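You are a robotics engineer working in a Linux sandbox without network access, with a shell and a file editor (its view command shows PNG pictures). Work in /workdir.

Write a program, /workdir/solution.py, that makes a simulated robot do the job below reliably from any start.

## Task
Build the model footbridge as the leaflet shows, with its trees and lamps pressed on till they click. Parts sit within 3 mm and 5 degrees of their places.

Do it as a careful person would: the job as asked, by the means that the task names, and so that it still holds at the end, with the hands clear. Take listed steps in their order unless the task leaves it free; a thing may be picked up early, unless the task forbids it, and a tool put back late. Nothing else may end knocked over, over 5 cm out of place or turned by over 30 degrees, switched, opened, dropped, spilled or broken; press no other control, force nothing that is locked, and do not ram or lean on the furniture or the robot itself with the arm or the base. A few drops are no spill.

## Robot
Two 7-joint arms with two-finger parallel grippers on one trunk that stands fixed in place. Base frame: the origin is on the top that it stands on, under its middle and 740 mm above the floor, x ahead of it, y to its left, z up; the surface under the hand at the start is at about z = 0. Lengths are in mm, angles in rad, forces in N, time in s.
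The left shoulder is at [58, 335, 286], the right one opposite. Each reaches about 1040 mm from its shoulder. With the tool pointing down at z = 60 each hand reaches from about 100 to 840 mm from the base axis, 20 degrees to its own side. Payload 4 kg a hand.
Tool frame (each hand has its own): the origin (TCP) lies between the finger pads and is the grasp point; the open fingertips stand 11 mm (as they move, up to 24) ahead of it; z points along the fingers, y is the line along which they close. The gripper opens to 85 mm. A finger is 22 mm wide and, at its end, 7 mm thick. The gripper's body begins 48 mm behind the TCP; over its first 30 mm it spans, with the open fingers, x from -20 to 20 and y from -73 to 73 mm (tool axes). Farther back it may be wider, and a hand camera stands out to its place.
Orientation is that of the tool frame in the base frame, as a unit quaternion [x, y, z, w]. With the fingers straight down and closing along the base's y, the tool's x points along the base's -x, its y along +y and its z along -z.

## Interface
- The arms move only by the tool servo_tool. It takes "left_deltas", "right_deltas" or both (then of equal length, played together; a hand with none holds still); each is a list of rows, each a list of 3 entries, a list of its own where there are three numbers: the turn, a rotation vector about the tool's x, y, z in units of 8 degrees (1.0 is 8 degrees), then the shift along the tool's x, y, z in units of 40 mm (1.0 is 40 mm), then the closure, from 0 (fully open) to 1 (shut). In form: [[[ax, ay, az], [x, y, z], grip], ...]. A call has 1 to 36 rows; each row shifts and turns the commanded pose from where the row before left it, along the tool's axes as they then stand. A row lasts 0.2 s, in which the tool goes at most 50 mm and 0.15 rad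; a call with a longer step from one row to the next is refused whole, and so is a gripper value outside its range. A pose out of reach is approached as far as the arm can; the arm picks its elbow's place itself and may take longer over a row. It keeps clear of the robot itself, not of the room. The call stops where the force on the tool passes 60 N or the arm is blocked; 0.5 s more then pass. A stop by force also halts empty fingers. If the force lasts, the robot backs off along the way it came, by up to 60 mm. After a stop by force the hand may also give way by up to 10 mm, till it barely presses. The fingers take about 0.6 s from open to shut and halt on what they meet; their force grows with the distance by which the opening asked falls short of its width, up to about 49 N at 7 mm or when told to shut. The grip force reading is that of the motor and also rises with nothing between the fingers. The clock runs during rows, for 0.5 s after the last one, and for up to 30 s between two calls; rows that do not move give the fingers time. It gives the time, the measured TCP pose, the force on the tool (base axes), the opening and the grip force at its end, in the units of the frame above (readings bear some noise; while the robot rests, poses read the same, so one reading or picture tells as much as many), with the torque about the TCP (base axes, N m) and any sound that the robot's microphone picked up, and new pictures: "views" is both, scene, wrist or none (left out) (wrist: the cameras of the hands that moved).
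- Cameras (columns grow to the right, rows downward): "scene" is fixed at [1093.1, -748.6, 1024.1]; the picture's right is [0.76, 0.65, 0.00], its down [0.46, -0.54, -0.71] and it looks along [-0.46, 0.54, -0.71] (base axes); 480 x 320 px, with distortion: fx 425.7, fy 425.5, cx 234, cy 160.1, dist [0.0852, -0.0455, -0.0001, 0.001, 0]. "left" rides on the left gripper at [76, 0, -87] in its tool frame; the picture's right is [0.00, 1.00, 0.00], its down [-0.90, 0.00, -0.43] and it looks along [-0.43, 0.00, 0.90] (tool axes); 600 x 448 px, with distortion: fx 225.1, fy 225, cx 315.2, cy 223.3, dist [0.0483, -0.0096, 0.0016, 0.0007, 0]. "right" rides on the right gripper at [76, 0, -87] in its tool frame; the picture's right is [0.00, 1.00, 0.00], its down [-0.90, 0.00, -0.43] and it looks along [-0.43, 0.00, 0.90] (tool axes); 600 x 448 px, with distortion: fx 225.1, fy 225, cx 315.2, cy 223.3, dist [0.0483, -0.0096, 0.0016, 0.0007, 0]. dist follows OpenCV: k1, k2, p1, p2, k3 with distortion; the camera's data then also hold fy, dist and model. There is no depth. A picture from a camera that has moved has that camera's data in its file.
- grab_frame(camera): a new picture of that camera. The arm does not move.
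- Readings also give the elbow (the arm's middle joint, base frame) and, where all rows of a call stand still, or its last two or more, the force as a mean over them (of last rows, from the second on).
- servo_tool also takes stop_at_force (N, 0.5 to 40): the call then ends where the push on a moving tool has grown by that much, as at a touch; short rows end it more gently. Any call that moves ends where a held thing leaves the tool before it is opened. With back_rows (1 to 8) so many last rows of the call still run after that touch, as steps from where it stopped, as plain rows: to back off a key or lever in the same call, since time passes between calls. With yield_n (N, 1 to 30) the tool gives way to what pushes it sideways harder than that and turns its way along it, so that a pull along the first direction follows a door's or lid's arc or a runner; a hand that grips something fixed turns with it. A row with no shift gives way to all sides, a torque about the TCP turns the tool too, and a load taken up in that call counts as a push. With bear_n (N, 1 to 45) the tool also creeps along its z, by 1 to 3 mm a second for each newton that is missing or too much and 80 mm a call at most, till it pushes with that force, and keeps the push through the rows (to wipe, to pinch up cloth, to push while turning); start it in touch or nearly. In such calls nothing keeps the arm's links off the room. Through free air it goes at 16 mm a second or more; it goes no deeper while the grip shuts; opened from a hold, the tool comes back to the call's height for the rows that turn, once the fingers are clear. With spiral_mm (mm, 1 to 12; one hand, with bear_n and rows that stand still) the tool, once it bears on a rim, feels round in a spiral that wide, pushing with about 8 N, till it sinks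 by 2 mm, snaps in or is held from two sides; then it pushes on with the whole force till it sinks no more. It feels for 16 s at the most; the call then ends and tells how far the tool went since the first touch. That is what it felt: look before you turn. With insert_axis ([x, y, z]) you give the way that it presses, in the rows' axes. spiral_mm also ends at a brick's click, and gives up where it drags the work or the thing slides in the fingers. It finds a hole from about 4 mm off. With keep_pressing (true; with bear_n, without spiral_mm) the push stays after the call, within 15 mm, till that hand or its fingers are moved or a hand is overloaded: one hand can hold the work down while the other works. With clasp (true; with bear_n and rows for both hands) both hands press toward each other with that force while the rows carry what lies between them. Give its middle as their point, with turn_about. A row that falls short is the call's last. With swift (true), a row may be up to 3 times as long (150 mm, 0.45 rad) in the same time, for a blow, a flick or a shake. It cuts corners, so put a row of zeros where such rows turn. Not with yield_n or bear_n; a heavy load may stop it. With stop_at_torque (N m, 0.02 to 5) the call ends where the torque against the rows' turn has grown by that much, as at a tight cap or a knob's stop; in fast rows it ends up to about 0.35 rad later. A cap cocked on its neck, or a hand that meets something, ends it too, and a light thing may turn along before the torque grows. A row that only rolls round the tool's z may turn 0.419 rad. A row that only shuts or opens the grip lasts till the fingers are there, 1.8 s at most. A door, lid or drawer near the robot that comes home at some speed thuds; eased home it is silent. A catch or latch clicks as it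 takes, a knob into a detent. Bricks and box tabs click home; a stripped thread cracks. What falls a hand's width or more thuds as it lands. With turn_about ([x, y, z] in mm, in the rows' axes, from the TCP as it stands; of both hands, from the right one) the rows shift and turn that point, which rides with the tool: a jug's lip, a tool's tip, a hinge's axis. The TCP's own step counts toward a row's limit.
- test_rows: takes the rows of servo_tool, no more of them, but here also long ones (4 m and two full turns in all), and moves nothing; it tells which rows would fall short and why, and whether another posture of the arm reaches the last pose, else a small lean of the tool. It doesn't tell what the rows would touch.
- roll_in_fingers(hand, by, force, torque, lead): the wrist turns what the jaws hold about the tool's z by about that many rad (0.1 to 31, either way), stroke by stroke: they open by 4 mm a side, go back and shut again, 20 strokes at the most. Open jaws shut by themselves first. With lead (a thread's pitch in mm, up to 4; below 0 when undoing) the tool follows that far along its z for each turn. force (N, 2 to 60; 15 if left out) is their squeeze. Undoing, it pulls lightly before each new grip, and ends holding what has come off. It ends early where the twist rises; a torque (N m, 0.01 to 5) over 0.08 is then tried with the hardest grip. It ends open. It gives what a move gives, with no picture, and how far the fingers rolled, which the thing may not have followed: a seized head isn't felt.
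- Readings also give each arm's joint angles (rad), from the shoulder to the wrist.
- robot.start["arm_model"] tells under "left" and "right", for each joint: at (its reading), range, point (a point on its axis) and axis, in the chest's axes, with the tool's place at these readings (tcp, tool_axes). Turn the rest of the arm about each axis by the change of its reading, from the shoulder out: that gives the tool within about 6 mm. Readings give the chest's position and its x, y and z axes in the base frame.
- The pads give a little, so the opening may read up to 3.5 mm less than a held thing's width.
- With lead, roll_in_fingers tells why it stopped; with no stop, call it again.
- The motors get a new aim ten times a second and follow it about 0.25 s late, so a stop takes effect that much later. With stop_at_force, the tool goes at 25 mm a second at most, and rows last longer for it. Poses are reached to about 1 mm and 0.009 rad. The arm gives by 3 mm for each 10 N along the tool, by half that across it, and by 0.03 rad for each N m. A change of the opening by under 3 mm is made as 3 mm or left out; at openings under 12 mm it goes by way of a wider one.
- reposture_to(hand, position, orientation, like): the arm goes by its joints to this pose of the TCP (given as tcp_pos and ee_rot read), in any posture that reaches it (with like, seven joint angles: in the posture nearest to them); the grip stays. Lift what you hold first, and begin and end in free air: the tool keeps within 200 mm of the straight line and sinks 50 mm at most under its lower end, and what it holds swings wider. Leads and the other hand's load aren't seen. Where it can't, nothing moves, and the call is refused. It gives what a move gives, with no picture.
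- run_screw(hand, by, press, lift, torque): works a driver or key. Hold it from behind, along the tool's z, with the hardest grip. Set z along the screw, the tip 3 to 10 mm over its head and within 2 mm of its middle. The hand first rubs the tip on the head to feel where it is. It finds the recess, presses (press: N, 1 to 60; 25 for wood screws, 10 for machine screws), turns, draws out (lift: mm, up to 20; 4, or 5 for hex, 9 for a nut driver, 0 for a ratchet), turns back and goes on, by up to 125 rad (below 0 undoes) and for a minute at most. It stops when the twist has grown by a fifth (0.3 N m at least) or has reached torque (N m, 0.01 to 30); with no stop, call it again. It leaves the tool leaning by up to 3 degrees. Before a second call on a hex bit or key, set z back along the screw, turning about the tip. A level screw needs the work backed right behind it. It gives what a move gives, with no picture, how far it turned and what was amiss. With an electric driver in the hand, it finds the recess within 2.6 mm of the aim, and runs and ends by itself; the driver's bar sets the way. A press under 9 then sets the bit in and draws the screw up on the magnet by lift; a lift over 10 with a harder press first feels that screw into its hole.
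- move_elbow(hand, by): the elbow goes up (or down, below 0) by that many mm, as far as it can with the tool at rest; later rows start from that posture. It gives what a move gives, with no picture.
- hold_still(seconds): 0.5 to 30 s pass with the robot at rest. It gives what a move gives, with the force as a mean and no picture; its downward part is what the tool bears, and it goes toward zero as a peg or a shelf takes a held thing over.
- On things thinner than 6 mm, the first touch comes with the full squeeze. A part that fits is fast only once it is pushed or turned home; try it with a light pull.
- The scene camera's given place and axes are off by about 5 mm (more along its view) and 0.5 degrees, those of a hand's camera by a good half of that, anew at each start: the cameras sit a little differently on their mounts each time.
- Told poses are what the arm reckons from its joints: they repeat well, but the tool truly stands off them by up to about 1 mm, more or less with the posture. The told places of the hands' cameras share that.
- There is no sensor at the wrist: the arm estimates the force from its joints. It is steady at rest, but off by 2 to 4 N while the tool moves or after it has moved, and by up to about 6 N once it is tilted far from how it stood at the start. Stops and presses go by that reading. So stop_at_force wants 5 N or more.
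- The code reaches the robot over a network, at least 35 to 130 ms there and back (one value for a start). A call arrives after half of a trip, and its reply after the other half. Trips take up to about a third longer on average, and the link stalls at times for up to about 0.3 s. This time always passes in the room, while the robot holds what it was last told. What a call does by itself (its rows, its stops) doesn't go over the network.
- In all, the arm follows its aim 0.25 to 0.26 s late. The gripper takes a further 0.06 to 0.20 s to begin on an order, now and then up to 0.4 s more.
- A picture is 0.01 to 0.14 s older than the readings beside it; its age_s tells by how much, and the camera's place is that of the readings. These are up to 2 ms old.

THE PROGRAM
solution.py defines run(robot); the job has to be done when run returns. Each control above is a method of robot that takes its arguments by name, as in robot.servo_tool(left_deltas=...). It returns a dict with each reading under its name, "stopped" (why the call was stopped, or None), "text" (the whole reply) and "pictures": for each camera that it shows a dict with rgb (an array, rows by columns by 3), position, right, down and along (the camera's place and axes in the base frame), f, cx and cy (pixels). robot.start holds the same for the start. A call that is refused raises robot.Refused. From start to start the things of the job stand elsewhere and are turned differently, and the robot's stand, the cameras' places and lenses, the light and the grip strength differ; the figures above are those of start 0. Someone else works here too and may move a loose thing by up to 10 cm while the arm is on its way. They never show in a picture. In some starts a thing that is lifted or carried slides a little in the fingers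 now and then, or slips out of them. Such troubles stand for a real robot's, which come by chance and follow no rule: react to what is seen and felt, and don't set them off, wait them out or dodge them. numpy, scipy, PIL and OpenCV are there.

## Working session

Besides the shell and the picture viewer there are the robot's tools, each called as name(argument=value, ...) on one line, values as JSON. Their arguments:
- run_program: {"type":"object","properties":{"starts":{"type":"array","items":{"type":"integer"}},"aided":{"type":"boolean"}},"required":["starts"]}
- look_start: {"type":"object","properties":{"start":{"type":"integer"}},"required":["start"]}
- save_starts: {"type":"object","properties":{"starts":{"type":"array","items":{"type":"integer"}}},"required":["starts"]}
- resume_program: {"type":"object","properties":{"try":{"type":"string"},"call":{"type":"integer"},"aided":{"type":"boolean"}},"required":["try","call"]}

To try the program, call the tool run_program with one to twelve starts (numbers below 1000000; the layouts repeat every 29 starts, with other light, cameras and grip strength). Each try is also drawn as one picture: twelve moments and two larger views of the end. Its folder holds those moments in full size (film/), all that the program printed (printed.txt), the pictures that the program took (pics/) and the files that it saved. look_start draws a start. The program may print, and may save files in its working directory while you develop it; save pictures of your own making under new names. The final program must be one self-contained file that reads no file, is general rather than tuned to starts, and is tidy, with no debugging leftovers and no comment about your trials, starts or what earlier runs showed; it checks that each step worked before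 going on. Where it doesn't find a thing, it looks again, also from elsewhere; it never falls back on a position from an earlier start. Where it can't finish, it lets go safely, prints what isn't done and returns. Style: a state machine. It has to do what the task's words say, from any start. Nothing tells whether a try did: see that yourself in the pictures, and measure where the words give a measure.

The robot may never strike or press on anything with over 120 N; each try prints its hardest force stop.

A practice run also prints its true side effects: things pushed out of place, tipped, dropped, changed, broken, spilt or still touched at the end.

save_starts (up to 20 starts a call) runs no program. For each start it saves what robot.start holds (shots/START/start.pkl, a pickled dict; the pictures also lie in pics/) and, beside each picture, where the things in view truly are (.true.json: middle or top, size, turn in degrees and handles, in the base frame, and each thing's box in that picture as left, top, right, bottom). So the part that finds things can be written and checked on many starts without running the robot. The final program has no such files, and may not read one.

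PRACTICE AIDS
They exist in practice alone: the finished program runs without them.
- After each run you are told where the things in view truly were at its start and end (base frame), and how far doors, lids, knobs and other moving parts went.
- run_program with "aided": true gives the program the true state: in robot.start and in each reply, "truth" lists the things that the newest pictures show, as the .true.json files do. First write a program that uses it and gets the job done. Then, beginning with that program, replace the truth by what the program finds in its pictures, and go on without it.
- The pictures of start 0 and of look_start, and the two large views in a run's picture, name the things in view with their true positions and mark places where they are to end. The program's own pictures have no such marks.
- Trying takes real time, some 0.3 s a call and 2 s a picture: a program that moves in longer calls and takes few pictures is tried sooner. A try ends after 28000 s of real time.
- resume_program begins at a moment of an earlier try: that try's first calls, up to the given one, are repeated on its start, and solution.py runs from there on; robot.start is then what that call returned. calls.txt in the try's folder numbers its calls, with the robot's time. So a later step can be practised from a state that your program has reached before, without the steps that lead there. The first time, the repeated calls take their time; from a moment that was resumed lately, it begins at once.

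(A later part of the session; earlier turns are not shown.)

```bash
cd /workdir && cat dev/hooks.py dev/r1.py dev/r2.py dev/p1.py dev/lg.sh dev/build.sh dev/ed.py dev/only_trees.py; ls runs | tail -30
```

```text
# ---- development hooks
import pickle, time, traceback
np.set_printoptions(precision=2, suppress=True, linewidth=200)
LOG=open('log.txt','w'); SNAPS=[]; B=[None]; CUR=['']; CALLS=[0]
def log(*a): print(*a,file=LOG,flush=True)
def pshow(T): return '%s r%s'%(T[:3,3],np.degrees(rotvec(T)))
def eshow(T): return '%s e%s'%(T[:3,3].round(1),np.degrees(Rotation.from_matrix(T[:3,:3]).as_euler('xyz')).round(1))
def wsnap():
    b=B[0]; w=b.world; j=b.transfer
    return dict(baseboard=w.baseboard,board=w.board,leaflet=w.leaflet,extent=w.extent,
        parts=[(p.kind.name,p.pose,w.places.index(p.place) if p.place else None) for p in w.parts],
        job=j and dict(kind=j.part.kind.name,index=w.parts.index(j.part) if j.part in w.parts else None,held=j.held,planned=j.grasp.held,width=j.grasp.width,place=w.places.index(j.place) if j.place else None,end=j.end,hand=j.arm.hand),
        mounts={a.hand:(a.mount.error,a.mount.board_hue) for a in b.arms},arms={a.hand:(a.tool,a.joints,a.width) for a in b.arms})
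def wrap(owner,name,after):
    old=owner[name] if isinstance(owner,dict) else getattr(owner,name)
    def new(*a,**k):
        r=old(*a,**k); after(r,*a,**k); return r
    if isinstance(owner,dict): owner[name]=new
    else: setattr(owner,name,new)
def on_view(v,arm,picture=None):
    n=len(SNAPS); cv2.imwrite('v%03d.png'%n,np.ascontiguousarray(v.rgb[:,:,::-1]))
    pic=dict(right=v.told[:3,0],down=v.told[:3,1],along=v.told[:3,2],position=v.told[:3,3],f=v.focal[0],fy=v.focal[1],cx=v.centre[0],cy=v.centre[1],dist=v.dist)
    SNAPS.append(dict(pic=pic,hand=arm.hand,tool=arm.tool,width=arm.width,state=CUR[0],world=wsnap())); v.number=n
    log('  view',n,arm.hand)
wrap(Arm,'view',on_view)
def on_read(r,arm,reply):
    if B[0] is None: return
    CALLS[0]+=1; j=B[0].transfer; extra=''
    if j and CUR[0] in('align','seat','press') and j.arm is arm:
        try:
            g=j.goal(B[0].world); p=arm.tool@j.held; extra=' off %s %.2f'%(B[0].world.baseboard[:3,:3].T@(p-g)[:3,3],apart(p,g)[1])
        except Exception: pass
    odd={k:v for k,v in reply.items() if not k.startswith(('left','right','chest','stopped in','stops so')) and k not in('t','text','stopped','pictures','arm_model')}
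    log('  t%.1f %s tcp%s w%.1f g%.0f F%s%s %s %s'%(reply['t'],arm.hand[0],arm.tool[:3,3].round(1),arm.width,reply[arm.hand+'_gripper_force'],np.round(reply[arm.hand+'_ft_force'],0),extra,(reply.get('stopped') or '').replace('the force on the tool changed by as much as was asked','touch')[:200].split('; the commanded')[0],odd or ''))
    known=('t:','left_','right_','chest')
    rest=[l for l in reply.get('text','').split('\n') if l.strip() and not l.startswith(known) and 'joints allow' not in l and not l.startswith(('stopped in','heard','stops so','the '))]
    if rest: log('     text:',' | '.join(rest)[:400])
wrap(Arm,'read',on_read)
wrap(globals(),'measure_hold',lambda r,view,kind,held,*a,**k: log('  hold: from planned',pshow(r[1]@inverse(B[0].transfer.grasp.held)),'change',pshow(r[1]@inverse(held)),'support %.2f'%r[0],'SLID'*r[2]))
wrap(globals(),'fit_hold',lambda r,view,kind,held,*a,**k: CUR[0]=='grasp' and log('  grip: change',pshow(r[1]@inverse(held)),'support %.2f'%r[0]))
wrap(globals(),'settle',lambda r,kind,views,pose,levels,screens,*a,**k: CUR[0]=='approach' and log('  settle: change %.1f %.1f'%kind.mismatch(r,pose),'support %.2f %d'%edge_support(views,kind.shape,r,screens)))
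wrap(World,'fit_baseboard',lambda r,w,views,*a: log('  baseboard',r is not None and eshow(r),'support %.2f %d'%edge_support(views,BASEBOARD.shape,w.baseboard if r is None else r,w.screens())))
wrap(World,'refit',lambda r,w,part,*a,**k: log('  refit',part.kind.name,eshow(inverse(w.baseboard)@part.pose),'support',r and round(r,2)))
wrap(World,'forget',lambda r,w,part: log('  FORGET',part.kind.name,part.middle.round()))
wrap(World,'calibrate',lambda r,w,views: log('  calibrate',r,len(views),pshow(views[0].mount.error),eshow(w.baseboard)))
wrap(World,'find_missing',lambda r,w,views,*a,**k: log('\n'.join('  part %s %s %s %s'%(p.kind.name,p.middle.round(1),eshow(p.pose).split(' e')[1],'%.2f c%.2f'%(p.seen.support,p.seen.colour) if hasattr(p,'seen') else '') for p in w.parts if not p.place)))
def on_plan(j,pl,places):
    if j:
        tool=j.part.pose@inverse(j.held); end=j.goal(pl.world)@inverse(j.held)
        log('  plan',j.part.kind.name,j.part.middle.round(),j.arm.hand,'place',pl.world.places.index(j.place) if j.place else eshow(j.end),'cost %.0f width %d open %.0f/%.0f lean %.0f/%.0f cam %.0f/%.0f'%(j.cost,j.grasp.width,j.opening,j.release,lean(tool),lean(end),attitude(tool)[1],attitude(end)[1]),'tcp in part',inverse(j.held)[:3,3])
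wrap(Planner,'next_transfer',on_plan)
wrap(Planner,'route',lambda r,pl,arm,end,*a,**k: r is None and log('  NO ROUTE',arm.hand,eshow(end),arm.joints))
def staged(name):
    old=getattr(Builder,name)
    def new(self):
        CUR[0]=name; t=time.process_time(); log(name.upper()); r=old(self)
        if time.process_time()-t>3: log('  cpu %.0f s'%(time.process_time()-t))
        return r
    setattr(Builder,name,new)
for s_ in State:
    if s_ is not State.DONE: staged(s_.name.lower())
exec(EXTRA) if 'EXTRA' in globals() else None
wrap(Builder,'setback',lambda r,b,reason,*a,**k: log('  SETBACK',reason))
def run(robot):
    b=Builder(robot); B[0]=b
    try: b.run()
    except Exception: traceback.print_exc(file=LOG); print(traceback.format_exc()[-900:])
    finally:
        pickle.dump(dict(snaps=SNAPS,end=wsnap(),start={k:v for k,v in robot.start.items() if k!='pictures'}),open('snaps.pkl','wb')); LOG.flush()
        print('views',len(SNAPS),'calls',CALLS[0],'cpu %.0f'%time.process_time())
import sys; A2=sys.argv[1:]; sys.argv=sys.argv[:1]
exec(open('/workdir/dev/meas.py').read())
KIND={k.name:k for k in (PIER,DECK,STAIR,TRUSS,BEAM,TREE,LAMP)}
class Run:
    def __init__(s,d):
        s.d=d if '/' in d else glob.glob('/workdir/runs/'+d+'*')[0]; D=pickle.load(open(s.d+'/snaps.pkl','rb')); s.snaps=D['snaps']; s.end=D['end']; s.start=D['start']
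    def mounts(s,ws):
        M={}
        for h,(e,hue) in ws['mounts'].items():
            f=[x for x in s.snaps if x['hand']==h][0]; M[h]=Mount(f['pic'],f['tool']); M[h].error=e.copy(); M[h].board_hue=hue
        return M
    def view(s,n,M=None):
        e=s.snaps[n]; M=M or s.mounts(s.end); pic=dict(e['pic']); pic['rgb']=cv2.imread(s.d+'/v%03d.png'%n)[:,:,::-1].copy()
        v=View(pic,M[e['hand']],e['tool'],e['width']); v.name='%d %s'%(n,e['state']); v.hand=e['hand']; v.state=e['state']; v.job=e['world']['job']; return v
    def world(s,n=None):
        ws=s.end if n is None or n>=len(s.snaps) else s.snaps[n]['world']; w=World(); w.baseboard,w.board,w.leaflet,w.extent=ws['baseboard'],ws['board'],ws['leaflet'],ws['extent']
        for k,p,pl in ws['parts']:
            w.parts.append(Part(KIND[k],p))
            if pl is not None: w.parts[-1].place=w.places[pl]; w.places[pl].part=w.parts[-1]
        return w
def eshow(T): return '%s e%s'%(T[:3,3].round(2),np.degrees(Rotation.from_matrix(T[:3,:3]).as_euler('xyz')).round(2))
def pshow(T): return '%s r%s'%(T[:3,3].round(2),np.degrees(rotvec(T)).round(2))
exec(open('/workdir/dev/r1.py').read())
# r2.py run size n n n ... : the held (or target) part and the parts near it, as known after each view
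r=Run(A2[0]); size=int(A2[1]); ims=[]
for a in A2[2:]:
    n=int(a.rstrip('f')); v=r.view(n); w=r.world(n+1); j=v.job; j2=(r.snaps[n+1]['world'] if n+1<len(r.snaps) else r.end)['job']
    if a.endswith('f') or not j:
        ims.append(overlay(v,[(p.kind.shape,p.pose) for p in w.parts]+[(BASEBOARD.shape,w.baseboard)],size,box=(300,224,300))); continue
    k=KIND[j['kind']]
    pose=v.tool@j2['held'] if v.state=='align' else (r.world(n).parts[j['index']].pose if v.state=='approach' or j['index']>=len(w.parts) else w.parts[j['index']].pose)
    u=visible_edges(v,k.shape,pose)[1]
    if len(u)==0: u=np.array([[0,0],[600,448]])
    c=(u.min(0)+u.max(0))/2; rad=(u.max(0)-u.min(0)).max()/2+18
    others=[(p.kind.shape,p.pose) for i,p in enumerate(w.parts) if i!=j['index']]+[(BASEBOARD.shape,w.baseboard)]
    im=overlay(v,[(k.shape,pose)],size,box=(*c,rad),gain=1.1)
    sc=size/(2*rad)
    for s,T in others:
        for p in (visible_edges(v,s,T,[(k.shape,pose)])[1]-c)*sc+size/2:
            if abs(p).max()<5000: cv2.circle(im,tuple(np.round(p*16).astype(int)),12,(255,0,255),-1,cv2.LINE_AA,4)
    ims.append(im)
tile(ims,min(len(ims),1800//size))
exec(open('/workdir/dev/s4.py').read())
class FakeRobot:
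    def __init__(s,n): s.start=pickle.load(open('/workdir/shots/%d/start.pkl'%n,'rb'))
for d in A2:
    s=int(d.split('start')[1]); w=World(); w.baseboard,w.board,w.leaflet,w.extent,parts=pickle.load(open(d+'/world.pkl','rb'))
    w.parts=[Part(KIND[n],p) for n,p in parts]
    arms=[Arm(FakeRobot(s),h) for h in('right','left')]
    for a in arms:
        a.home_joints=a.chain.solve(a.home_joints,a.home) if 0 else a.home_joints; a.tool=a.home; a.joints=a.chain.solve(a.home_joints,a.home)
    pl=Planner(w,arms); pl.fence_leaflet(); line='%d:'%s
    for n in range(25):
        places=w.open_places()
        if not places: break
        t0=time.time(); j=pl.next_transfer(places)
        if not j: print('  NO PLAN',places[0].kind.name,[(p.middle.round(),angle_between(p.pose[:3,2],Z)) for p in w.loose(places[0].kind)]); break
        tool=j.part.pose@inverse(j.held); end=j.goal(w)@inverse(j.held)
        line+=' %s%s%s%.0f'%(j.part.kind.name[:3],'' if j.place else '*',j.arm.hand[0].upper(),j.cost)+('(%d/%d)'%(lean(tool),lean(end)) if max(lean(tool),lean(end))>3 else '')+('[%.0fs]'%(time.time()-t0) if time.time()-t0>5 else '')
        j.part.pose=j.goal(w)
        if j.place: w.build_in(j.part,j.place)
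    print(line,flush=True)
#!/bin/bash
# lg.sh run pattern before after [nth]: log lines round the nth match
f=$(ls -d /workdir/runs/$1*/ | head -1)log.txt; [ -d /workdir/runs/$1 ] && f=/workdir/runs/$1/log.txt; n=$(grep -n "$2" $f | sed -n "${5:-1}p" | cut -d: -f1); a=$((n-$3)); [ $a -lt 1 ] && a=1
sed -n "${a},$((n+$4))p" $f | grep -v "^  view\|^  cpu" | sed 's/\[ */[/g; s/ *\]/]/g; s/  */ /g; s/\. / /g; s/\.\]/]/g; s/stopped in row \([0-9]*\) ([a-z]* hand)/row\1/; s/support/s/' | cut -c1-200
#!/bin/bash
# build.sh [extra dev files]: concatenates the sources into solution.py
cd /workdir; if [ $# = 0 ]; then cat src/*.py | grep -v '#DEV' > solution.py; else cat src/*.py "$@" > solution.py; fi
python3 -c "import ast;ast.parse(open('/workdir/solution.py').read())" && wc -l solution.py
def sub(p,pairs):
    p='/workdir/'+p; s=open(p).read()
    for a,b in pairs:
        if isinstance(a,tuple):
            i=s.index(a[0]); j=s.index(a[1],i) if a[1] else len(s); s=s[:i]+b+s[j:]
        else:
            assert s.count(a)==1,(p,a,s.count(a)); s=s.replace(a,b)
    open(p,'w').write(s)
World.open_places=lambda self: next(filter(None, ([place for place in step if place.part is None] for step in self.steps[5:])), [])
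003_start0
004_start0
005_start0
005_start11
005_start17
006_start1
006_start10
006_start18
006_start20
006_start22
006_start23
006_start24
006_start25
006_start26
006_start8
007_start0
008_start1
009_start0
009_start1
009_start8
010_start0
010_start11
010_start18
010_start2
010_start25
010_start3
```

```bash
cd /workdir && for s in 0 2 3 11 18 25; do echo "== $s"; grep -n "SETBACK\|plan \|NO ROUTE" runs/010_start$s/log.txt | sed 's/\[ */[/g; s/ *\]/]/g; s/  */ /g; s/\. / /g; s/\.\]/]/g; s/tcp in part.*//' | awk '{k=$2 $3 $4 $5 $6; if(k==last){c++} else {if(c)print "   x"c; c=0; print substr($0,1,150)}; last=k}' | head -48; done
```

```text
== 0
9: NO ROUTE right [373.5 -385.4 284] e[-177.6 14.8 -179.9] [0.06 0.64 -0.71 1.68 0.48 1 2.21]
65: plan pier [519 297 36] left place 0 cost 23 width 58 open 76/66 lean 0/0 cam -85/-90 
99: plan pier [506 213 36] left place 1 cost 26 width 58 open 76/66 lean 0/0 cam 6/-90 
133: plan deck [610 -70 19] right place 2 cost 20 width 58 open 76/66 lean 0/0 cam -90/-90 
173: plan stair [399 366 31] left place 3 cost 30 width 34 open 52/42 lean 23/0 cam 45/-90 
193: SETBACK the stair slid in the fingers
204: SETBACK the stair stood on a rim
   x1
232: plan stair [311 221 17] right place [603.8 -168 29] e[-90 0 89.9] cost 102 width 30 open 48/38 lean 0/0 cam -30/-0 
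264: plan stair [579 -167 29] right place [578.3 -182.9 12] e[0 0 29.9] cost 153 width 20 open 38/28 lean 30/60 cam -0/-60 
294: plan stair [579 -183 37] right place 4 cost 28 width 34 open 52/42 lean 0/0 cam -150/-90 
325: plan truss [505 -435 55] right place 5 cost 9 width 6 open 24/14 lean 0/0 cam -180/-90 
361: plan truss [505 -380 55] right place 6 cost 11 width 6 open 24/14 lean 0/0 cam 0/90 
397: plan cross beam [531 -298 17] right place 9 cost 38 width 58 open 76/66 lean 0/0 cam 94/89 
430: plan cross beam [405 -334 17] right place 7 cost 38 width 58 open 76/66 lean 0/0 cam 140/89 
451: SETBACK the cross beam slid in the fingers
   x5
517: plan cross beam [674 -346 17] right place 8 cost 40 width 58 open 76/66 lean 0/0 cam -24/90 
550: plan tree [459 194 27] left place [443 191.9 12] e[0 0 30.1] cost 76 width 30 open 48/38 lean 30/60 cam 95/30 
581: plan tree [442 192 57] left place 10 cost 9 width 30 open 48/38 lean 0/0 cam -90/-90 
583: NO ROUTE left [442 191.6 143.9] e[-179.8 0.2 -89.9] [-0.07 1.24 -0.08 0.9 -0.4 1.94 -0.48]
584: NO ROUTE left [402.8 515 330] e[180 0 0] [-0.07 1.24 -0.08 0.9 -0.4 1.94 -0.48]
619: plan tree [550 354 17] left place [578.2 -62.9 12] e[0 0 90.1] cost 120 width 30 open 48/38 lean 39/60 cam 50/-90 
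648: plan tree [579 -62 57] right place 11 cost 12 width 30 open 48/38 lean 0/0 cam 120/120 
682: plan lamp [625 160 54] left place 12 cost 12 width 16 open 34/24 lean 0/0 cam -90/-90 
716: plan lamp [625 105 54] right place 13 cost 48 width 16 open 34/24 lean 15/15 cam -180/90 
== 2
62: plan pier [563 284 36] left place 0 cost 12 width 30 open 48/38 lean 0/0 cam 146/0 
96: plan pier [510 202 36] left place 1 cost 15 width 30 open 48/38 lean 0/0 cam -40/-180 
130: plan deck [580 -142 19] right place 2 cost 30 width 58 open 68/66 lean 0/0 cam -87/-90 
170: plan stair [452 268 38] left place 3 cost 26 width 34 open 52/42 lean 0/0 cam 169/90 
202: plan stair [681 289 38] left place 4 cost 28 width 34 open 52/42 lean 0/0 cam 77/-90 
221: SETBACK the stair slid in the fingers
240: plan truss [504 -435 55] right place 5 cost 10 width 6 open 24/14 lean 0/0 cam 0/90 
277: plan truss [504 -380 55] right place 6 cost 11 width 6 open 24/14 lean 0/0 cam -0/90 
313: plan cross beam [480 -317 17] right place 9 cost 38 width 58 open 76/66 lean 0/0 cam 105/90 
346: plan cross beam [668 -358 16] right place 8 cost 40 width 58 open 76/66 lean 0/0 cam -154/-90 
367: SETBACK the cross beam slid in the fingers
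388: plan cross beam [672 -193 17] right place 7 cost 41 width 58 open 76/66 lean 0/0 cam -164/-90 
413: SETBACK the cross beam stood on a rim
420: SETBACK the cross beam slid in the fingers
441: plan tree [371 183 27] left place [413.2 192.7 12] e[0 0 29.8] cost 76 width 30 open 48/38 lean 30/60 cam 104/30 
472: plan tree [412 192 57] left place 10 cost 10 width 30 open 48/38 lean 0/0 cam 150/30 
507: plan tree [376 327 27] left place [413.2 192.7 12] e[0 0 60.2] cost 108 width 30 open 48/38 lean 45/45 cam -99/-120 
536: plan tree [413 193 57] right place 11 cost 13 width 30 open 48/38 lean 0/0 cam -90/-90 
570: plan lamp [625 161 54] left place 12 cost 12 width 16 open 34/24 lean 0/0 cam -90/-90 
604: plan lamp [625 106 54] right place 13 cost 48 width 16 open 34/24 lean 15/15 cam -180/90 
610: SETBACK things have moved
612: plan lamp [629 105 49] right place 13 cost 48 width 16 open 34/24 lean 14/15 cam -180/90 
643: SETBACK the lamp didn't click
648: SETBACK the lamp slid in the fingers
   x1
674: SETBACK the lamp didn't click
699: SETBACK the lamp didn't stay
709: plan lamp [508 -306 27] right place [547.5 -317.5 12] e[0 0 59.8] cost 154 width 18 open 36/26 lean 60/45 cam 93/60 
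727: SETBACK the lamp slid in the fingers
744: plan lamp [548 -316 54] right place 13 cost 10 width 16 open 34/24 lean 1/0 cam -90/-90 
749: SETBACK things have moved
751: plan lamp [549 -312 48] right place 13 cost 10 width 16 open 34/24 lean 1/0 cam -90/-90 
782: SETBACK the lamp didn't click
787: SETBACK the lamp slid in the fingers
   x1
813: SETBACK the lamp didn't click
838: SETBACK the lamp didn't stay
849: SETBACK no lamp is to be had
== 3
62: plan pier [493 210 36] left place 0 cost 10 width 30 open 48/38 lean 0/0 cam -167/-180 
96: plan pier [482 287 36] left place 1 cost 14 width 30 open 48/38 lean 0/0 cam -78/-180 
113: SETBACK the pier slipped out
137: plan pier [522 293 27] left place [503.1 192.4 12.1] e[0 0 60.2] cost 119 width 58 open 76/66 lean 30/60 cam 2/-120 
166: plan pier [503 192 36] left place 1 cost 14 width 30 open 48/38 lean 0/0 cam 150/0 
200: plan deck [611 -69 20] right place 2 cost 20 width 58 open 76/66 lean 0/0 cam -90/-90 
240: plan stair [399 334 38] left place 3 cost 27 width 34 open 52/42 lean 0/0 cam -54/-90 
260: SETBACK the stair slid in the fingers
271: SETBACK the stair stood on a rim
   x1
299: plan stair [465 367 26] left place 4 cost 28 width 34 open 52/42 lean 0/0 cam 96/-90 
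330: plan truss [505 -435 55] right place 5 cost 9 width 6 open 24/14 lean 0/0 cam -180/-90 
355: SETBACK the truss stood on a rim
377: plan truss [505 -380 55] right place 6 cost 10 width 6 open 24/14 lean 0/0 cam -180/-90 
403: SETBACK the truss stood on a rim
409: SETBACK the truss slid in the fingers
423: SETBACK the truss stood on a rim
   x1
442: SETBACK the truss slid in the fingers
459: plan truss [579 -78 55] right place 6 cost 12 width 6 open 24/14 lean 0/0 cam -90/-90 
496: plan cross beam [600 -300 16] right place 7 cost 42 width 14 open 32/22 lean 0/0 cam 174/180 
529: plan cross beam [679 -314 16] right place 9 cost 40 width 58 open 76/66 lean 0/0 cam 61/90 
562: plan cross beam [551 -190 16] right place 8 cost 64 width 58 open 76/66 lean 7/0 cam 4/90 
583: SETBACK the cross beam slid in the fingers
604: plan tree [371 260 27] right place [413.1 192.4 12.1] e[0 0 -120] cost 81 width 30 open 48/38 lean 30/60 cam 175/60 
633: plan tree [413 193 56] left place 10 cost 9 width 30 open 48/38 lean 0/0 cam -90/-90 
635: NO ROUTE right [404.9 -515.3 330] e[180 0 0] [0.19 1.29 -1.07 2.29 2.88 1.16 -2.01]
641: SETBACK the tree isn't where it was
692: plan tree [670 237 27] left place [458.1 192.4 12.1] e[0 0 120] cost 93 width 30 open 48/38 lean 30/60 cam 60/-60 
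709: SETBACK the tree slipped out
723: plan tree [517 171 27] left place [458.1 192.4 12.1] e[0 0 120] cost 80 width 30 open 48/38 lean 30/60 cam 3/-60 
752: plan tree [458 192 57] left place 10 cost 9 width 30 open 48/38 lean 0/0 cam -90/-90 
774: SETBACK the baseboard has moved
792: plan tree [413 192 57] left place 10 cost 9 width 30 open 48/38 lean 0/0 cam -90/-90 
814: SETBACK the baseboard has moved
836: SETBACK no tree is to be had
881: plan tree [425 65 27] right place [413.2 -167.6 12.1] e[0 0 72.1] cost 93 width 30 open 48/38 lean 45/45 cam 90/72 
912: plan tree [412 -169 56] right place 11 cost 8 width 30 open 48/38 lean 2/0 cam -108/-108 
946: plan lamp [633 29 54] right place 12 cost 15 width 16 open 34/24 lean 0/0 cam -108/-108 
969: SETBACK the lamp stood on a rim
989: plan lamp [633 84 54] right place 13 cost 22 width 16 open 34/24 lean 0/0 cam -108/-108 
1003: NO ROUTE right [518.5 -412 140.9] e[-179.9 0.3 -108.2] [0.74 1.25 0.79 0.36 -0.73 1.63 -2.38]
1004: SETBACK the way was blocked
1007: NO ROUTE right [638.2 42.2 115.2] e[-179.9 0.3 -108.2] [0.74 1.25 0.79 0.36 -0.73 1.63 -2.38]
1008: SETBACK the way was blocked
1011: NO ROUTE right [638.2 42.2 115.2] e[-179.9 0.3 -108.2] [0.74 1.25 0.79 0.36 -0.73 1.63 -2.38]
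1012: SETBACK the way was blocked
1015: NO ROUTE right [638.2 42.2 115.2] e[-179.9 0.3 -108.2] [0.74 1.25 0.79 0.36 -0.73 1.63 -2.38]
== 11
59: plan pier [234 226 36] right place 0 cost 12 width 30 open 48/38 lean 0/0 cam -135/-135 
97: plan pier [157 295 36] left place [209.6 198.2 12] e[0 0 -45] cost 87 width 30 open 48/38 lean 45/45 cam -23/45 
129: plan pier [209 198 36] right place 1 cost 13 width 30 open 48/38 lean 0/0 cam 45/-135 
166: plan deck [481 100 19] left place 2 cost 18 width 58 open 76/66 lean 0/0 cam -45/-45 
205: plan stair [1 230 29] right place 4 cost 32 width 34 open 52/42 lean 21/0 cam 89/-45 
209: NO ROUTE right [-23.5 224.3 91.7] e[158.8 0.2 88.7] [-0.58 0.21 -0.12 1.54 0.03 1.39 0.46]
   x1
211: SETBACK the stair wasn't reached
213: plan stair [1 230 29] right place 3 cost 33 width 34 open 52/42 lean 21/0 cam 89/135 
216: NO ROUTE right [-23.7 216.3 91.7] e[158.8 0.2 88.7] [-0.58 0.21 -0.12 1.54 0.03 1.39 0.46]
   x1
218: SETBACK the stair wasn't reached
220: plan stair [1 230 29] right place 4 cost 57 width 34 open 52/42 lean 21/0 cam 89/-45 
223: NO ROUTE right [-23.5 224.3 91.7] e[158.8 0.2 88.7] [-0.58 0.21 -0.12 1.54 0.03 1.39 0.46]
   x1
225: SETBACK the stair wasn't reached
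227: plan stair [1 230 29] right place 3 cost 58 width 34 open 52/42 lean 21/0 cam 89/135 
230: NO ROUTE right [-23.7 216.3 91.7] e[158.8 0.2 88.7] [-0.58 0.21 -0.12 1.54 0.03 1.39 0.46]
   x1
232: SETBACK the stair wasn't reached
234: plan stair [1 230 29] right place 4 cost 82 width 34 open 52/42 lean 21/0 cam 89/-45 
237: NO ROUTE right [-23.5 224.3 91.7] e[158.8 0.2 88.7] [-0.58 0.21 -0.12 1.54 0.03 1.39 0.46]
   x1
239: SETBACK the stair wasn't reached
241: plan stair [1 230 29] right place 3 cost 83 width 34 open 52/42 lean 21/0 cam 89/135 
244: NO ROUTE right [-23.7 216.3 91.7] e[158.8 0.2 88.7] [-0.58 0.21 -0.12 1.54 0.03 1.39 0.46]
   x1
246: SETBACK the stair wasn't reached
248: plan stair [1 230 29] right place 4 cost 107 width 34 open 52/42 lean 21/0 cam 89/-45 
251: NO ROUTE right [-23.5 224.3 91.7] e[158.8 0.2 88.7] [-0.58 0.21 -0.12 1.54 0.03 1.39 0.46]
   x1
253: SETBACK the stair wasn't reached
255: plan stair [1 230 29] right place 3 cost 108 width 34 open 52/42 lean 21/0 cam 89/135 
258: NO ROUTE right [-23.7 216.3 91.7] e[158.8 0.2 88.7] [-0.58 0.21 -0.12 1.54 0.03 1.39 0.46]
   x1
260: SETBACK the stair wasn't reached
262: plan stair [1 230 29] right place 4 cost 132 width 34 open 52/42 lean 21/0 cam 89/-45 
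265: NO ROUTE right [-23.5 224.3 91.7] e[158.8 0.2 88.7] [-0.58 0.21 -0.12 1.54 0.03 1.39 0.46]
   x1
267: SETBACK the stair wasn't reached
269: plan stair [1 230 29] right place 3 cost 133 width 34 open 52/42 lean 21/0 cam 89/135 
272: NO ROUTE right [-23.7 216.3 91.7] e[158.8 0.2 88.7] [-0.58 0.21 -0.12 1.54 0.03 1.39 0.46]
   x1
274: SETBACK the stair wasn't reached
276: plan stair [1 230 29] right place 4 cost 157 width 34 open 52/42 lean 21/0 cam 89/-45 
279: NO ROUTE right [-23.5 224.3 91.7] e[158.8 0.2 88.7] [-0.58 0.21 -0.12 1.54 0.03 1.39 0.46]
   x1
281: SETBACK the stair wasn't reached
== 18
9: NO ROUTE right [377 -388.4 284] e[-177.4 14.8 -179.7] [0.05 0.63 -0.7 1.69 0.47 0.99 2.23]
64: plan cross beam [353 -159 5] right place [504 -319.3 12.1] e[0 0 90] cost 83 width 58 open 76/66 lean 0/0 cam 3/-90 
84: SETBACK the cross beam slid in the fingers
101: plan pier [525 195 36] left place 0 cost 10 width 30 open 48/38 lean 0/0 cam -0/-0 
136: plan pier [564 265 36] left place 1 cost 13 width 30 open 48/38 lean 0/0 cam -129/-180 
170: plan deck [610 -70 20] left place 2 cost 22 width 58 open 76/66 lean 0/0 cam 90/90 
208: plan stair [331 328 32] left place [517.9 192.5 12] e[0 0 89.9] cost 37 width 34 open 52/42 lean 3/15 cam -169/-90 
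237: plan stair [518 193 37] left place 3 cost 26 width 34 open 52/42 lean 0/0 cam 90/-90 
256: SETBACK the stair slid in the fingers
267: SETBACK the stair stood on a rim
285: SETBACK no stair is to be had
339: plan stair [311 276 17] left place [577.4 -142.1 29] e[-90 0 179.9] cost 121 width 60 open 78/68 lean 15/15 cam -34/90 
369: plan stair [577 -167 29] right place [577.3 -182.6 12] e[0 0 29.9] cost 136 width 40 open 50/48 lean 45/45 cam 90/-60 
400: plan stair [577 -182 38] right place 4 cost 26 width 34 open 52/42 lean 1/0 cam 30/90 
431: plan truss [504 -434 55] right place 5 cost 10 width 6 open 24/14 lean 0/0 cam 0/90 
467: plan truss [504 -380 55] right place 6 cost 10 width 6 open 24/14 lean 0/0 cam -0/90 
503: plan cross beam [504 -320 17] right place 9 cost 36 width 58 open 76/66 lean 0/0 cam 90/90 
524: SETBACK the cross beam slid in the fingers
545: plan cross beam [440 -341 17] right place 7 cost 41 width 14 open 32/22 lean 0/0 cam -37/-0 
578: plan cross beam [662 -366 16] right place 8 cost 64 width 58 open 76/66 lean 5/0 cam 27/90 
599: SETBACK the cross beam slid in the fingers
620: plan tree [448 193 27] left place [427.9 192.6 12] e[0 0 60] cost 71 width 30 open 48/38 lean 45/45 cam 116/-120 
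641: SETBACK the tree slid in the fingers
658: plan tree [428 192 57] left place 10 cost 10 width 30 open 48/38 lean 0/0 cam 150/30 
692: plan tree [487 317 27] left place [577.5 -77.6 12] e[0 0 90] cost 107 width 30 open 48/38 lean 45/45 cam 38/-90 
710: SETBACK the tree slid in the fingers
727: plan tree [579 -78 57] right place 11 cost 12 width 30 open 48/38 lean 0/0 cam 120/120 
761: plan lamp [625 160 54] left place 12 cost 12 width 16 open 34/24 lean 0/0 cam 120/120 
795: plan lamp [625 105 54] left place 13 cost 47 width 16 open 34/24 lean 15/15 cam 120/90 
== 25
9: NO ROUTE right [457.6 -482.2 203] e[-180 0 -176.6] [-0.2 0.22 -0.61 2.14 0.25 0.57 2.62]
64: plan pier [525 195 36] left place 1 cost 11 width 30 open 48/38 lean 0/0 cam -0/4 
83: SETBACK the pier slid in the fingers
105: plan pier [525 275 36] left place 0 cost 33 width 58 open 76/66 lean 0/0 cam 90/93 
139: plan deck [610 -70 20] right place 2 cost 20 width 58 open 76/66 lean 0/0 cam 90/93 
179: plan stair [382 208 38] left place 4 cost 23 width 34 open 52/42 lean 0/0 cam 120/93 
211: plan stair [629 360 32] left place [578.3 -212.7 12.1] e[0 0 -56.6] cost 64 width 34 open 52/42 lean 2/15 cam 40/-57 
241: plan stair [579 -213 37] right place 3 cost 27 width 34 open 52/42 lean 0/0 cam -56/93 
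261: SETBACK the stair slid in the fingers
   x2
291: plan stair [578 -214 37] right place 3 cost 25 width 34 open 52/42 lean 0/0 cam 93/93 
297: SETBACK the stair isn't where it was
318: plan stair [578 -213 37] right place 3 cost 25 width 34 open 52/42 lean 0/0 cam 93/93 
349: plan truss [506 -380 55] right place 6 cost 10 width 6 open 24/14 lean 0/0 cam 0/93 
385: plan truss [506 -435 55] right place 5 cost 10 width 6 open 24/14 lean 0/0 cam -0/93 
421: plan cross beam [639 -253 17] right place 8 cost 42 width 58 open 76/66 lean 0/0 cam -176/-87 
443: SETBACK the cross beam slid in the fingers
464: plan cross beam [674 -152 16] right place 9 cost 41 width 58 open 76/66 lean 0/0 cam -9/93 
497: plan cross beam [576 -279 16] right place 7 cost 43 width 14 open 32/22 lean 0/0 cam 11/3 
530: plan tree [385 374 15] left place [580.8 -137.6 27.3] e[-86.6 -90 0] cost 63 width 30 open 48/38 lean 0/0 cam 70/-87 
561: plan tree [576 -93 27] left place [578.4 -272.7 12.1] e[0 0 93.4] cost 84 width 30 open 48/38 lean 45/45 cam 93/-87 
590: plan tree [579 -273 57] right place 10 cost 11 width 30 open 48/38 lean 0/0 cam 93/93 
626: plan tree [671 169 27] left place [600.5 67 27.3] e[33.2 -90 0] cost 78 width 30 open 40/38 lean 30/30 cam -107/-147 
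656: plan tree [564 42 27] left place [562.9 27.3 12.1] e[0 0 123.2] cost 76 width 30 open 48/38 lean 30/60 cam 34/123 
686: plan tree [563 27 57] left place 11 cost 12 width 30 open 48/38 lean 0/0 cam 93/93 
720: plan lamp [625 159 54] left place 13 cost 13 width 16 open 34/24 lean 0/0 cam 93/93 
753: plan lamp [625 104 54] right place 12 cost 48 width 16 open 34/24 lean 15/15 cam 33/33 
```

```bash
cd /workdir && dev/lg.sh 010_start0 "plan cross beam" 0 86 2
```

```text
 plan cross beam [405 -334 17] right place 7 cost 38 width 58 open 76/66 lean 0/0 cam 140/89 tcp in part [0 0 21.57]
APPROACH
 t483.4 r tcp[405.1 -334 58.4] w76.4 g0 F[-1 -1 1] 
 settle: change 0.3 0.1 s 0.74 252
GRASP
 t484.7 r tcp[405.2 -334 58.5] w76.4 g0 F[-1 -1 1] 
 t486.6 r tcp[405.1 -333.8 33.2] w76.4 g0 F[-2 0 0] 
 t487.6 r tcp[405.2 -333.7 33.1] w61.3 g0 F[-2 0 0] 
 t489.2 r tcp[405.2 -333.7 33.2] w58.1 g48 F[-1 1 0] 
 grip: change [0.05 0.08 0.19] r[0.03 -0.1 -0.13] s 0.74
 t490.9 r tcp[405.5 -334.4 54.8] w58.1 g48 F[-2 0 -1] 
CARRY
 t494.5 r tcp[453.5 -68.3 188] w58.1 g48 F[-0 -1 -0] 
ALIGN
 hold: from planned [-0.44 0.04 1.72] r[0.11 -4.31 -0.03] change [-0.31 0.04 1.91] r[0.01 -4.06 0.06] s 0.79 SLID
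 baseboard [455.2 -69.7 27.9] e[-0.1 0 90.1] s 0.80 900
 refit truss [0.6 22.8 40.3] e[0 0.1 0.1] s 0.58
 refit truss [0.3 -21.4 40] e[0.2 0 0] s 0.55
 SETBACK the cross beam slid in the fingers
CARRY
 t497.0 r tcp[454.9 -69.3 191.8] w58.1 g48 F[-1 1 1] 
ALIGN
 hold: from planned [-1.76 0.02 1.73] r[0.11 -0.13 -0.03] change [-1.44 -0.01 -0.02] r[0.01 4.18 0] s 0.81 SLID
 baseboard [455 -69.8 28.1] e[-0.1 0.1 90.1] s 0.81 1005
 refit truss [0.6 22.8 40.3] e[0.1 0.1 0] s 0.56
 refit truss [0.3 -21.5 40] e[0.2 0 0.1] s 0.54
 SETBACK the cross beam slid in the fingers
CARRY
 t499.4 r tcp[455.2 -68 191.5] w58.1 g49 F[-0 0 1] 
ALIGN
 hold: from planned [-0.38 0.03 1.5] r[0.05 -4.02 0.04] change [1.49 0.01 -0.1] r[-0.07 -3.9 0.07] s 0.80 SLID
 baseboard [455.3 -69.9 27.9] e[-0.1 0 90.1] s 0.81 924
 refit truss [0.6 22.7 40.3] e[0.1 0.1 0.1] s 0.59
 refit truss [0.3 -21.4 40] e[0.2 0 0.1] s 0.53
 SETBACK the cross beam slid in the fingers
CARRY
 t501.9 r tcp[455.3 -69.1 191.5] w58.1 g48 F[-1 1 1] 
ALIGN
 hold: from planned [-1.81 0.01 1.79] r[0.12 -0.12 -0.03] change [-1.53 -0.02 0.26] r[0.07 3.9 -0.07] s 0.81 SLID
 baseboard [455.2 -69.9 28.1] e[-0.1 0 90] s 0.81 1011
 refit truss [0.6 22.7 40.3] e[0.1 0.1 0] s 0.59
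 refit truss [0.4 -21.5 40] e[0.3 0 0] s 0.54
 SETBACK the cross beam slid in the fingers
CARRY
 t504.3 r tcp[454.8 -67.4 191.3] w58.1 g49 F[-1 -0 0] 
ALIGN
 hold: from planned [-0.42 0.02 1.58] r[0.07 -4.05 0.04] change [1.5 0.01 -0.08] r[-0.06 -3.92 0.07] s 0.79 SLID
 baseboard [455 -69.7 28] e[-0.1 0 90.1] s 0.81 924
 refit truss [0.6 22.7 40.3] e[0 0.1 0.1] s 0.56
 refit truss [0.4 -21.4 40] e[0.3 0 0.1] s 0.55
 SETBACK the cross beam slid in the fingers
CARRY
 t506.7 r tcp[453.9 -69.1 191.1] w58.1 g48 F[-0 -0 0] 
ALIGN
 hold: from planned [-1.74 0.01 1.72] r[0.09 -0.18 -0] change [-1.43 -0.01 0.12] r[0.03 3.86 -0.04] s 0.80 SLID
 baseboard [455.1 -70.1 27.9] e[-0.1 0.1 90] s 0.82 987
 refit truss [0.6 22.8 40.3] e[0 0.1 0] s 0.57
 refit truss [0.4 -21.5 40] e[0.1 0 0.1] s 0.56
 SETBACK the cross beam slid in the fingers
CARRY
 t509.2 r tcp[454.8 -67.9 191.1] w58.1 g49 F[-0 -0 1] 
ALIGN
 hold: from planned [-1.7 0.02 1.68] r[0.1 -0.22 -0] change [0.04 0.02 -0.04] r[0 -0.04 0] s 0.73 
 baseboard [455.3 -70 27.9] e[-0.1 0.1 90.1] s 0.82 933
 refit truss [0.6 22.7 40.3] e[0 0.1 0.1] s 0.58
 refit truss [0.4 -21.5 40] e[0.2 0 0.1] s 0.56
 t511.0 r tcp[454.7 -67.7 180.4] w58.1 g48 F[-1 1 1] off [0.08 0.09 13.23] 0.18 
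SEAT
 t514.3 r tcp[455.1 -67.7 165.3] w58.1 g48 F[-1 0 2] off [0.07 -0.25 -1.87] 0.22 row13: touch 
RELEASE
 t515.7 r tcp[455.1 -67.7 165.2] w66.4 g0 F[-1 1 1] 
 t517.2 r tcp[454.7 -67.8 190] w66.4 g0 F[-0 1 -1] 
 t518.4 r tcp[454.7 -67.8 190] w66.4 g0 F[-0 1 -1] 
CHECK
 baseboard [455.1 -70.1 27.8] e[-0.1 0.1 90.1] s 0.80 1032
 refit cross beam [1.9 0 115.9] e[0.1 1.6 -0.5] s 0.85
CHOOSE
```

```bash
cd /workdir && awk 'NR>=430 && NR<=517' runs/010_start0/log.txt | grep "view" | tr '\n' ' '; grep -h "touch" runs/010_start{0,18,25}/log.txt | grep off | sed 's/.*off/off/' | cut -c1-45 | head -70 | paste - - -
```

```text
  view 68 right   view 69 right   view 70 right   view 71 right   view 72 right   view 73 right   view 74 right   view 75 right   view 76 right   view 77 right off [ 0.72 -0.34  0.14] 0.20 stopped in row 1	off [ 0.23 -0.13 -0.15] 0.27 stopped in row 1	off [-0.78 -0.43 -0.16] 0.27 stopped in row 1
off [ 0.52 -0.54  7.36] 0.25 stopped in row 7	off [0.15 0.01 7.13] 0.39 stopped in row 7 (l	off [-1.    2.03  5.79] 1.42  {'the left tool
off [-0.97 -0.29  6.81] 0.48 stopped in row 7	off [-4.24  0.38 -2.44] 2.74 stopped in row 1	off [ 0.21 -0.4   0.2 ] 0.43 stopped in row 6
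off [-0.21 -0.36 -0.15] 0.18 stopped in row 7	off [0.35 0.01 0.18] 0.36 stopped in row 11 (	off [-0.51 -0.23  0.64] 0.28 stopped in row 1
off [0.1  0.51 0.32] 0.29 stopped in row 14 (	off [ 0.41 -0.91  0.2 ] 0.22 stopped in row 1	off [ 0.07 -0.25 -1.87] 0.22 stopped in row 1
off [-0.37  0.28 -0.18] 0.04 stopped in row 1	off [ 0.32 -0.14  0.44] 0.08 stopped in row 6	off [0.   0.07 1.92] 0.23 stopped in row 11 (
off [-0.01 -0.04  1.92] 0.15 stopped in row 1	off [-0.81 -0.24  1.72] 0.17 stopped in row 1	off [ 0.75 -0.26 -0.35] 0.16 stopped in row 6
off [0.39 0.34 0.89] 0.23 stopped in row 11 (	off [ 0.31  0.57 -0.11] 0.26 stopped in row 1	off [ 0.23 -0.85  1.42] 0.13 stopped in row 1
off [ 0.28 -0.66  0.12] 0.45 stopped in row 1	off [0.78 0.19 1.83] 0.36 stopped in row 12 (	off [ 1.15 -1.47  1.44] 0.55 stopped in row 1
off [-0.94 -1.03 -0.33] 0.78 stopped in row 1	off [ 0.26 -0.07 -1.36] 0.21 stopped in row 7	off [ 0.02 -0.43 -0.26] 0.22 stopped in row 1
off [-0.01 -0.21 -0.03] 0.30 stopped in row 1	off [-0.12 -0.64 -0.2 ] 0.13 stopped in row 1	off [-0.06 -0.24  0.04] 0.31 stopped in row 6
off [ 0.13 -0.57  9.6 ] 0.27 stopped in row 4	off [0.35 0.03 9.44] 0.40 stopped in row 5 (l	off [-4.73 -0.39  1.67] 1.23 stopped in row 1
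off [ 0.08 -0.08  0.24] 0.28 stopped in row 7	off [-0.31 -0.19  0.42] 0.39 stopped in row 5	off [ 0.13 -0.51  0.64] 0.33 stopped in row 1
off [ 0.12 -0.    0.56] 0.27 stopped in row 1	off [-0.63  0.44  0.42] 0.18 stopped in row 1	off [ 0.28 -0.2  -0.35] 0.22 stopped in row 1
off [-0.36 -0.68  0.4 ] 0.34 stopped in row 1	off [ 0.02 -0.86 -0.24] 0.28 stopped in row 1	off [ 0.14 -0.09 -1.81] 0.12 stopped in row 7
off [-0.29 -0.03  1.53] 0.26 stopped in row 1	off [-0.29 -0.03  1.53] 0.26 stopped in row 1	off [-0.46  0.63  0.23] 0.33 stopped in row 1
off [ 0.22  0.13 -1.41] 0.29 stopped in row 8	off [ 0.01 -0.14  1.52] 0.12 stopped in row 9	off [-0.27  0.31  0.62] 0.20 stopped in row 9
off [-0.72 -0.7   1.42] 0.12 stopped in row 1	off [-0.46 -1.71  0.03] 0.26 stopped in row 1	off [-0.38 -0.32  0.7 ] 0.13 stopped in row 1
off [-3.04 -1.37 -0.83] 1.05 stopped in row 1	off [ 0.13  0.22 -0.31] 0.25 stopped in row 1	off [-0.09 -0.14 -0.31] 0.48 stopped in row 1
off [-0.23  0.32 -0.34] 0.22 stopped in row 1	off [ 0.27 -0.26  0.7 ] 0.38 stopped in row 1	off [-0.07  0.38 -0.34] 0.34 stopped in row 7
off [-0.01  0.08 15.58] 0.23 stopped in row 3	off [ 0.02 -0.21  0.12] 0.23 stopped in row 1	off [-0.03 -0.42  0.32] 0.11 stopped in row 1
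off [-0.12  0.38  0.31] 0.33 stopped in row 1	off [-0.    1.38  0.11] 0.18 stopped in row 1	off [-0.11  0.43  0.03] 0.19 stopped in row 1
off [0.22 0.95 0.31] 0.23 stopped in row 13 (	off [0.1  0.08 0.31] 0.11 stopped in row 6 (l	off [ 0.28  0.58 -1.  ] 0.26 stopped in row 8
off [-0.26  0.21  1.08] 0.14 stopped in row 1		
```

```bash
cd /workdir && python3 dev/r2.py 010_start0 600 69 70 71 72 76 77 >/dev/null; echo ok
```

```text
ok
```

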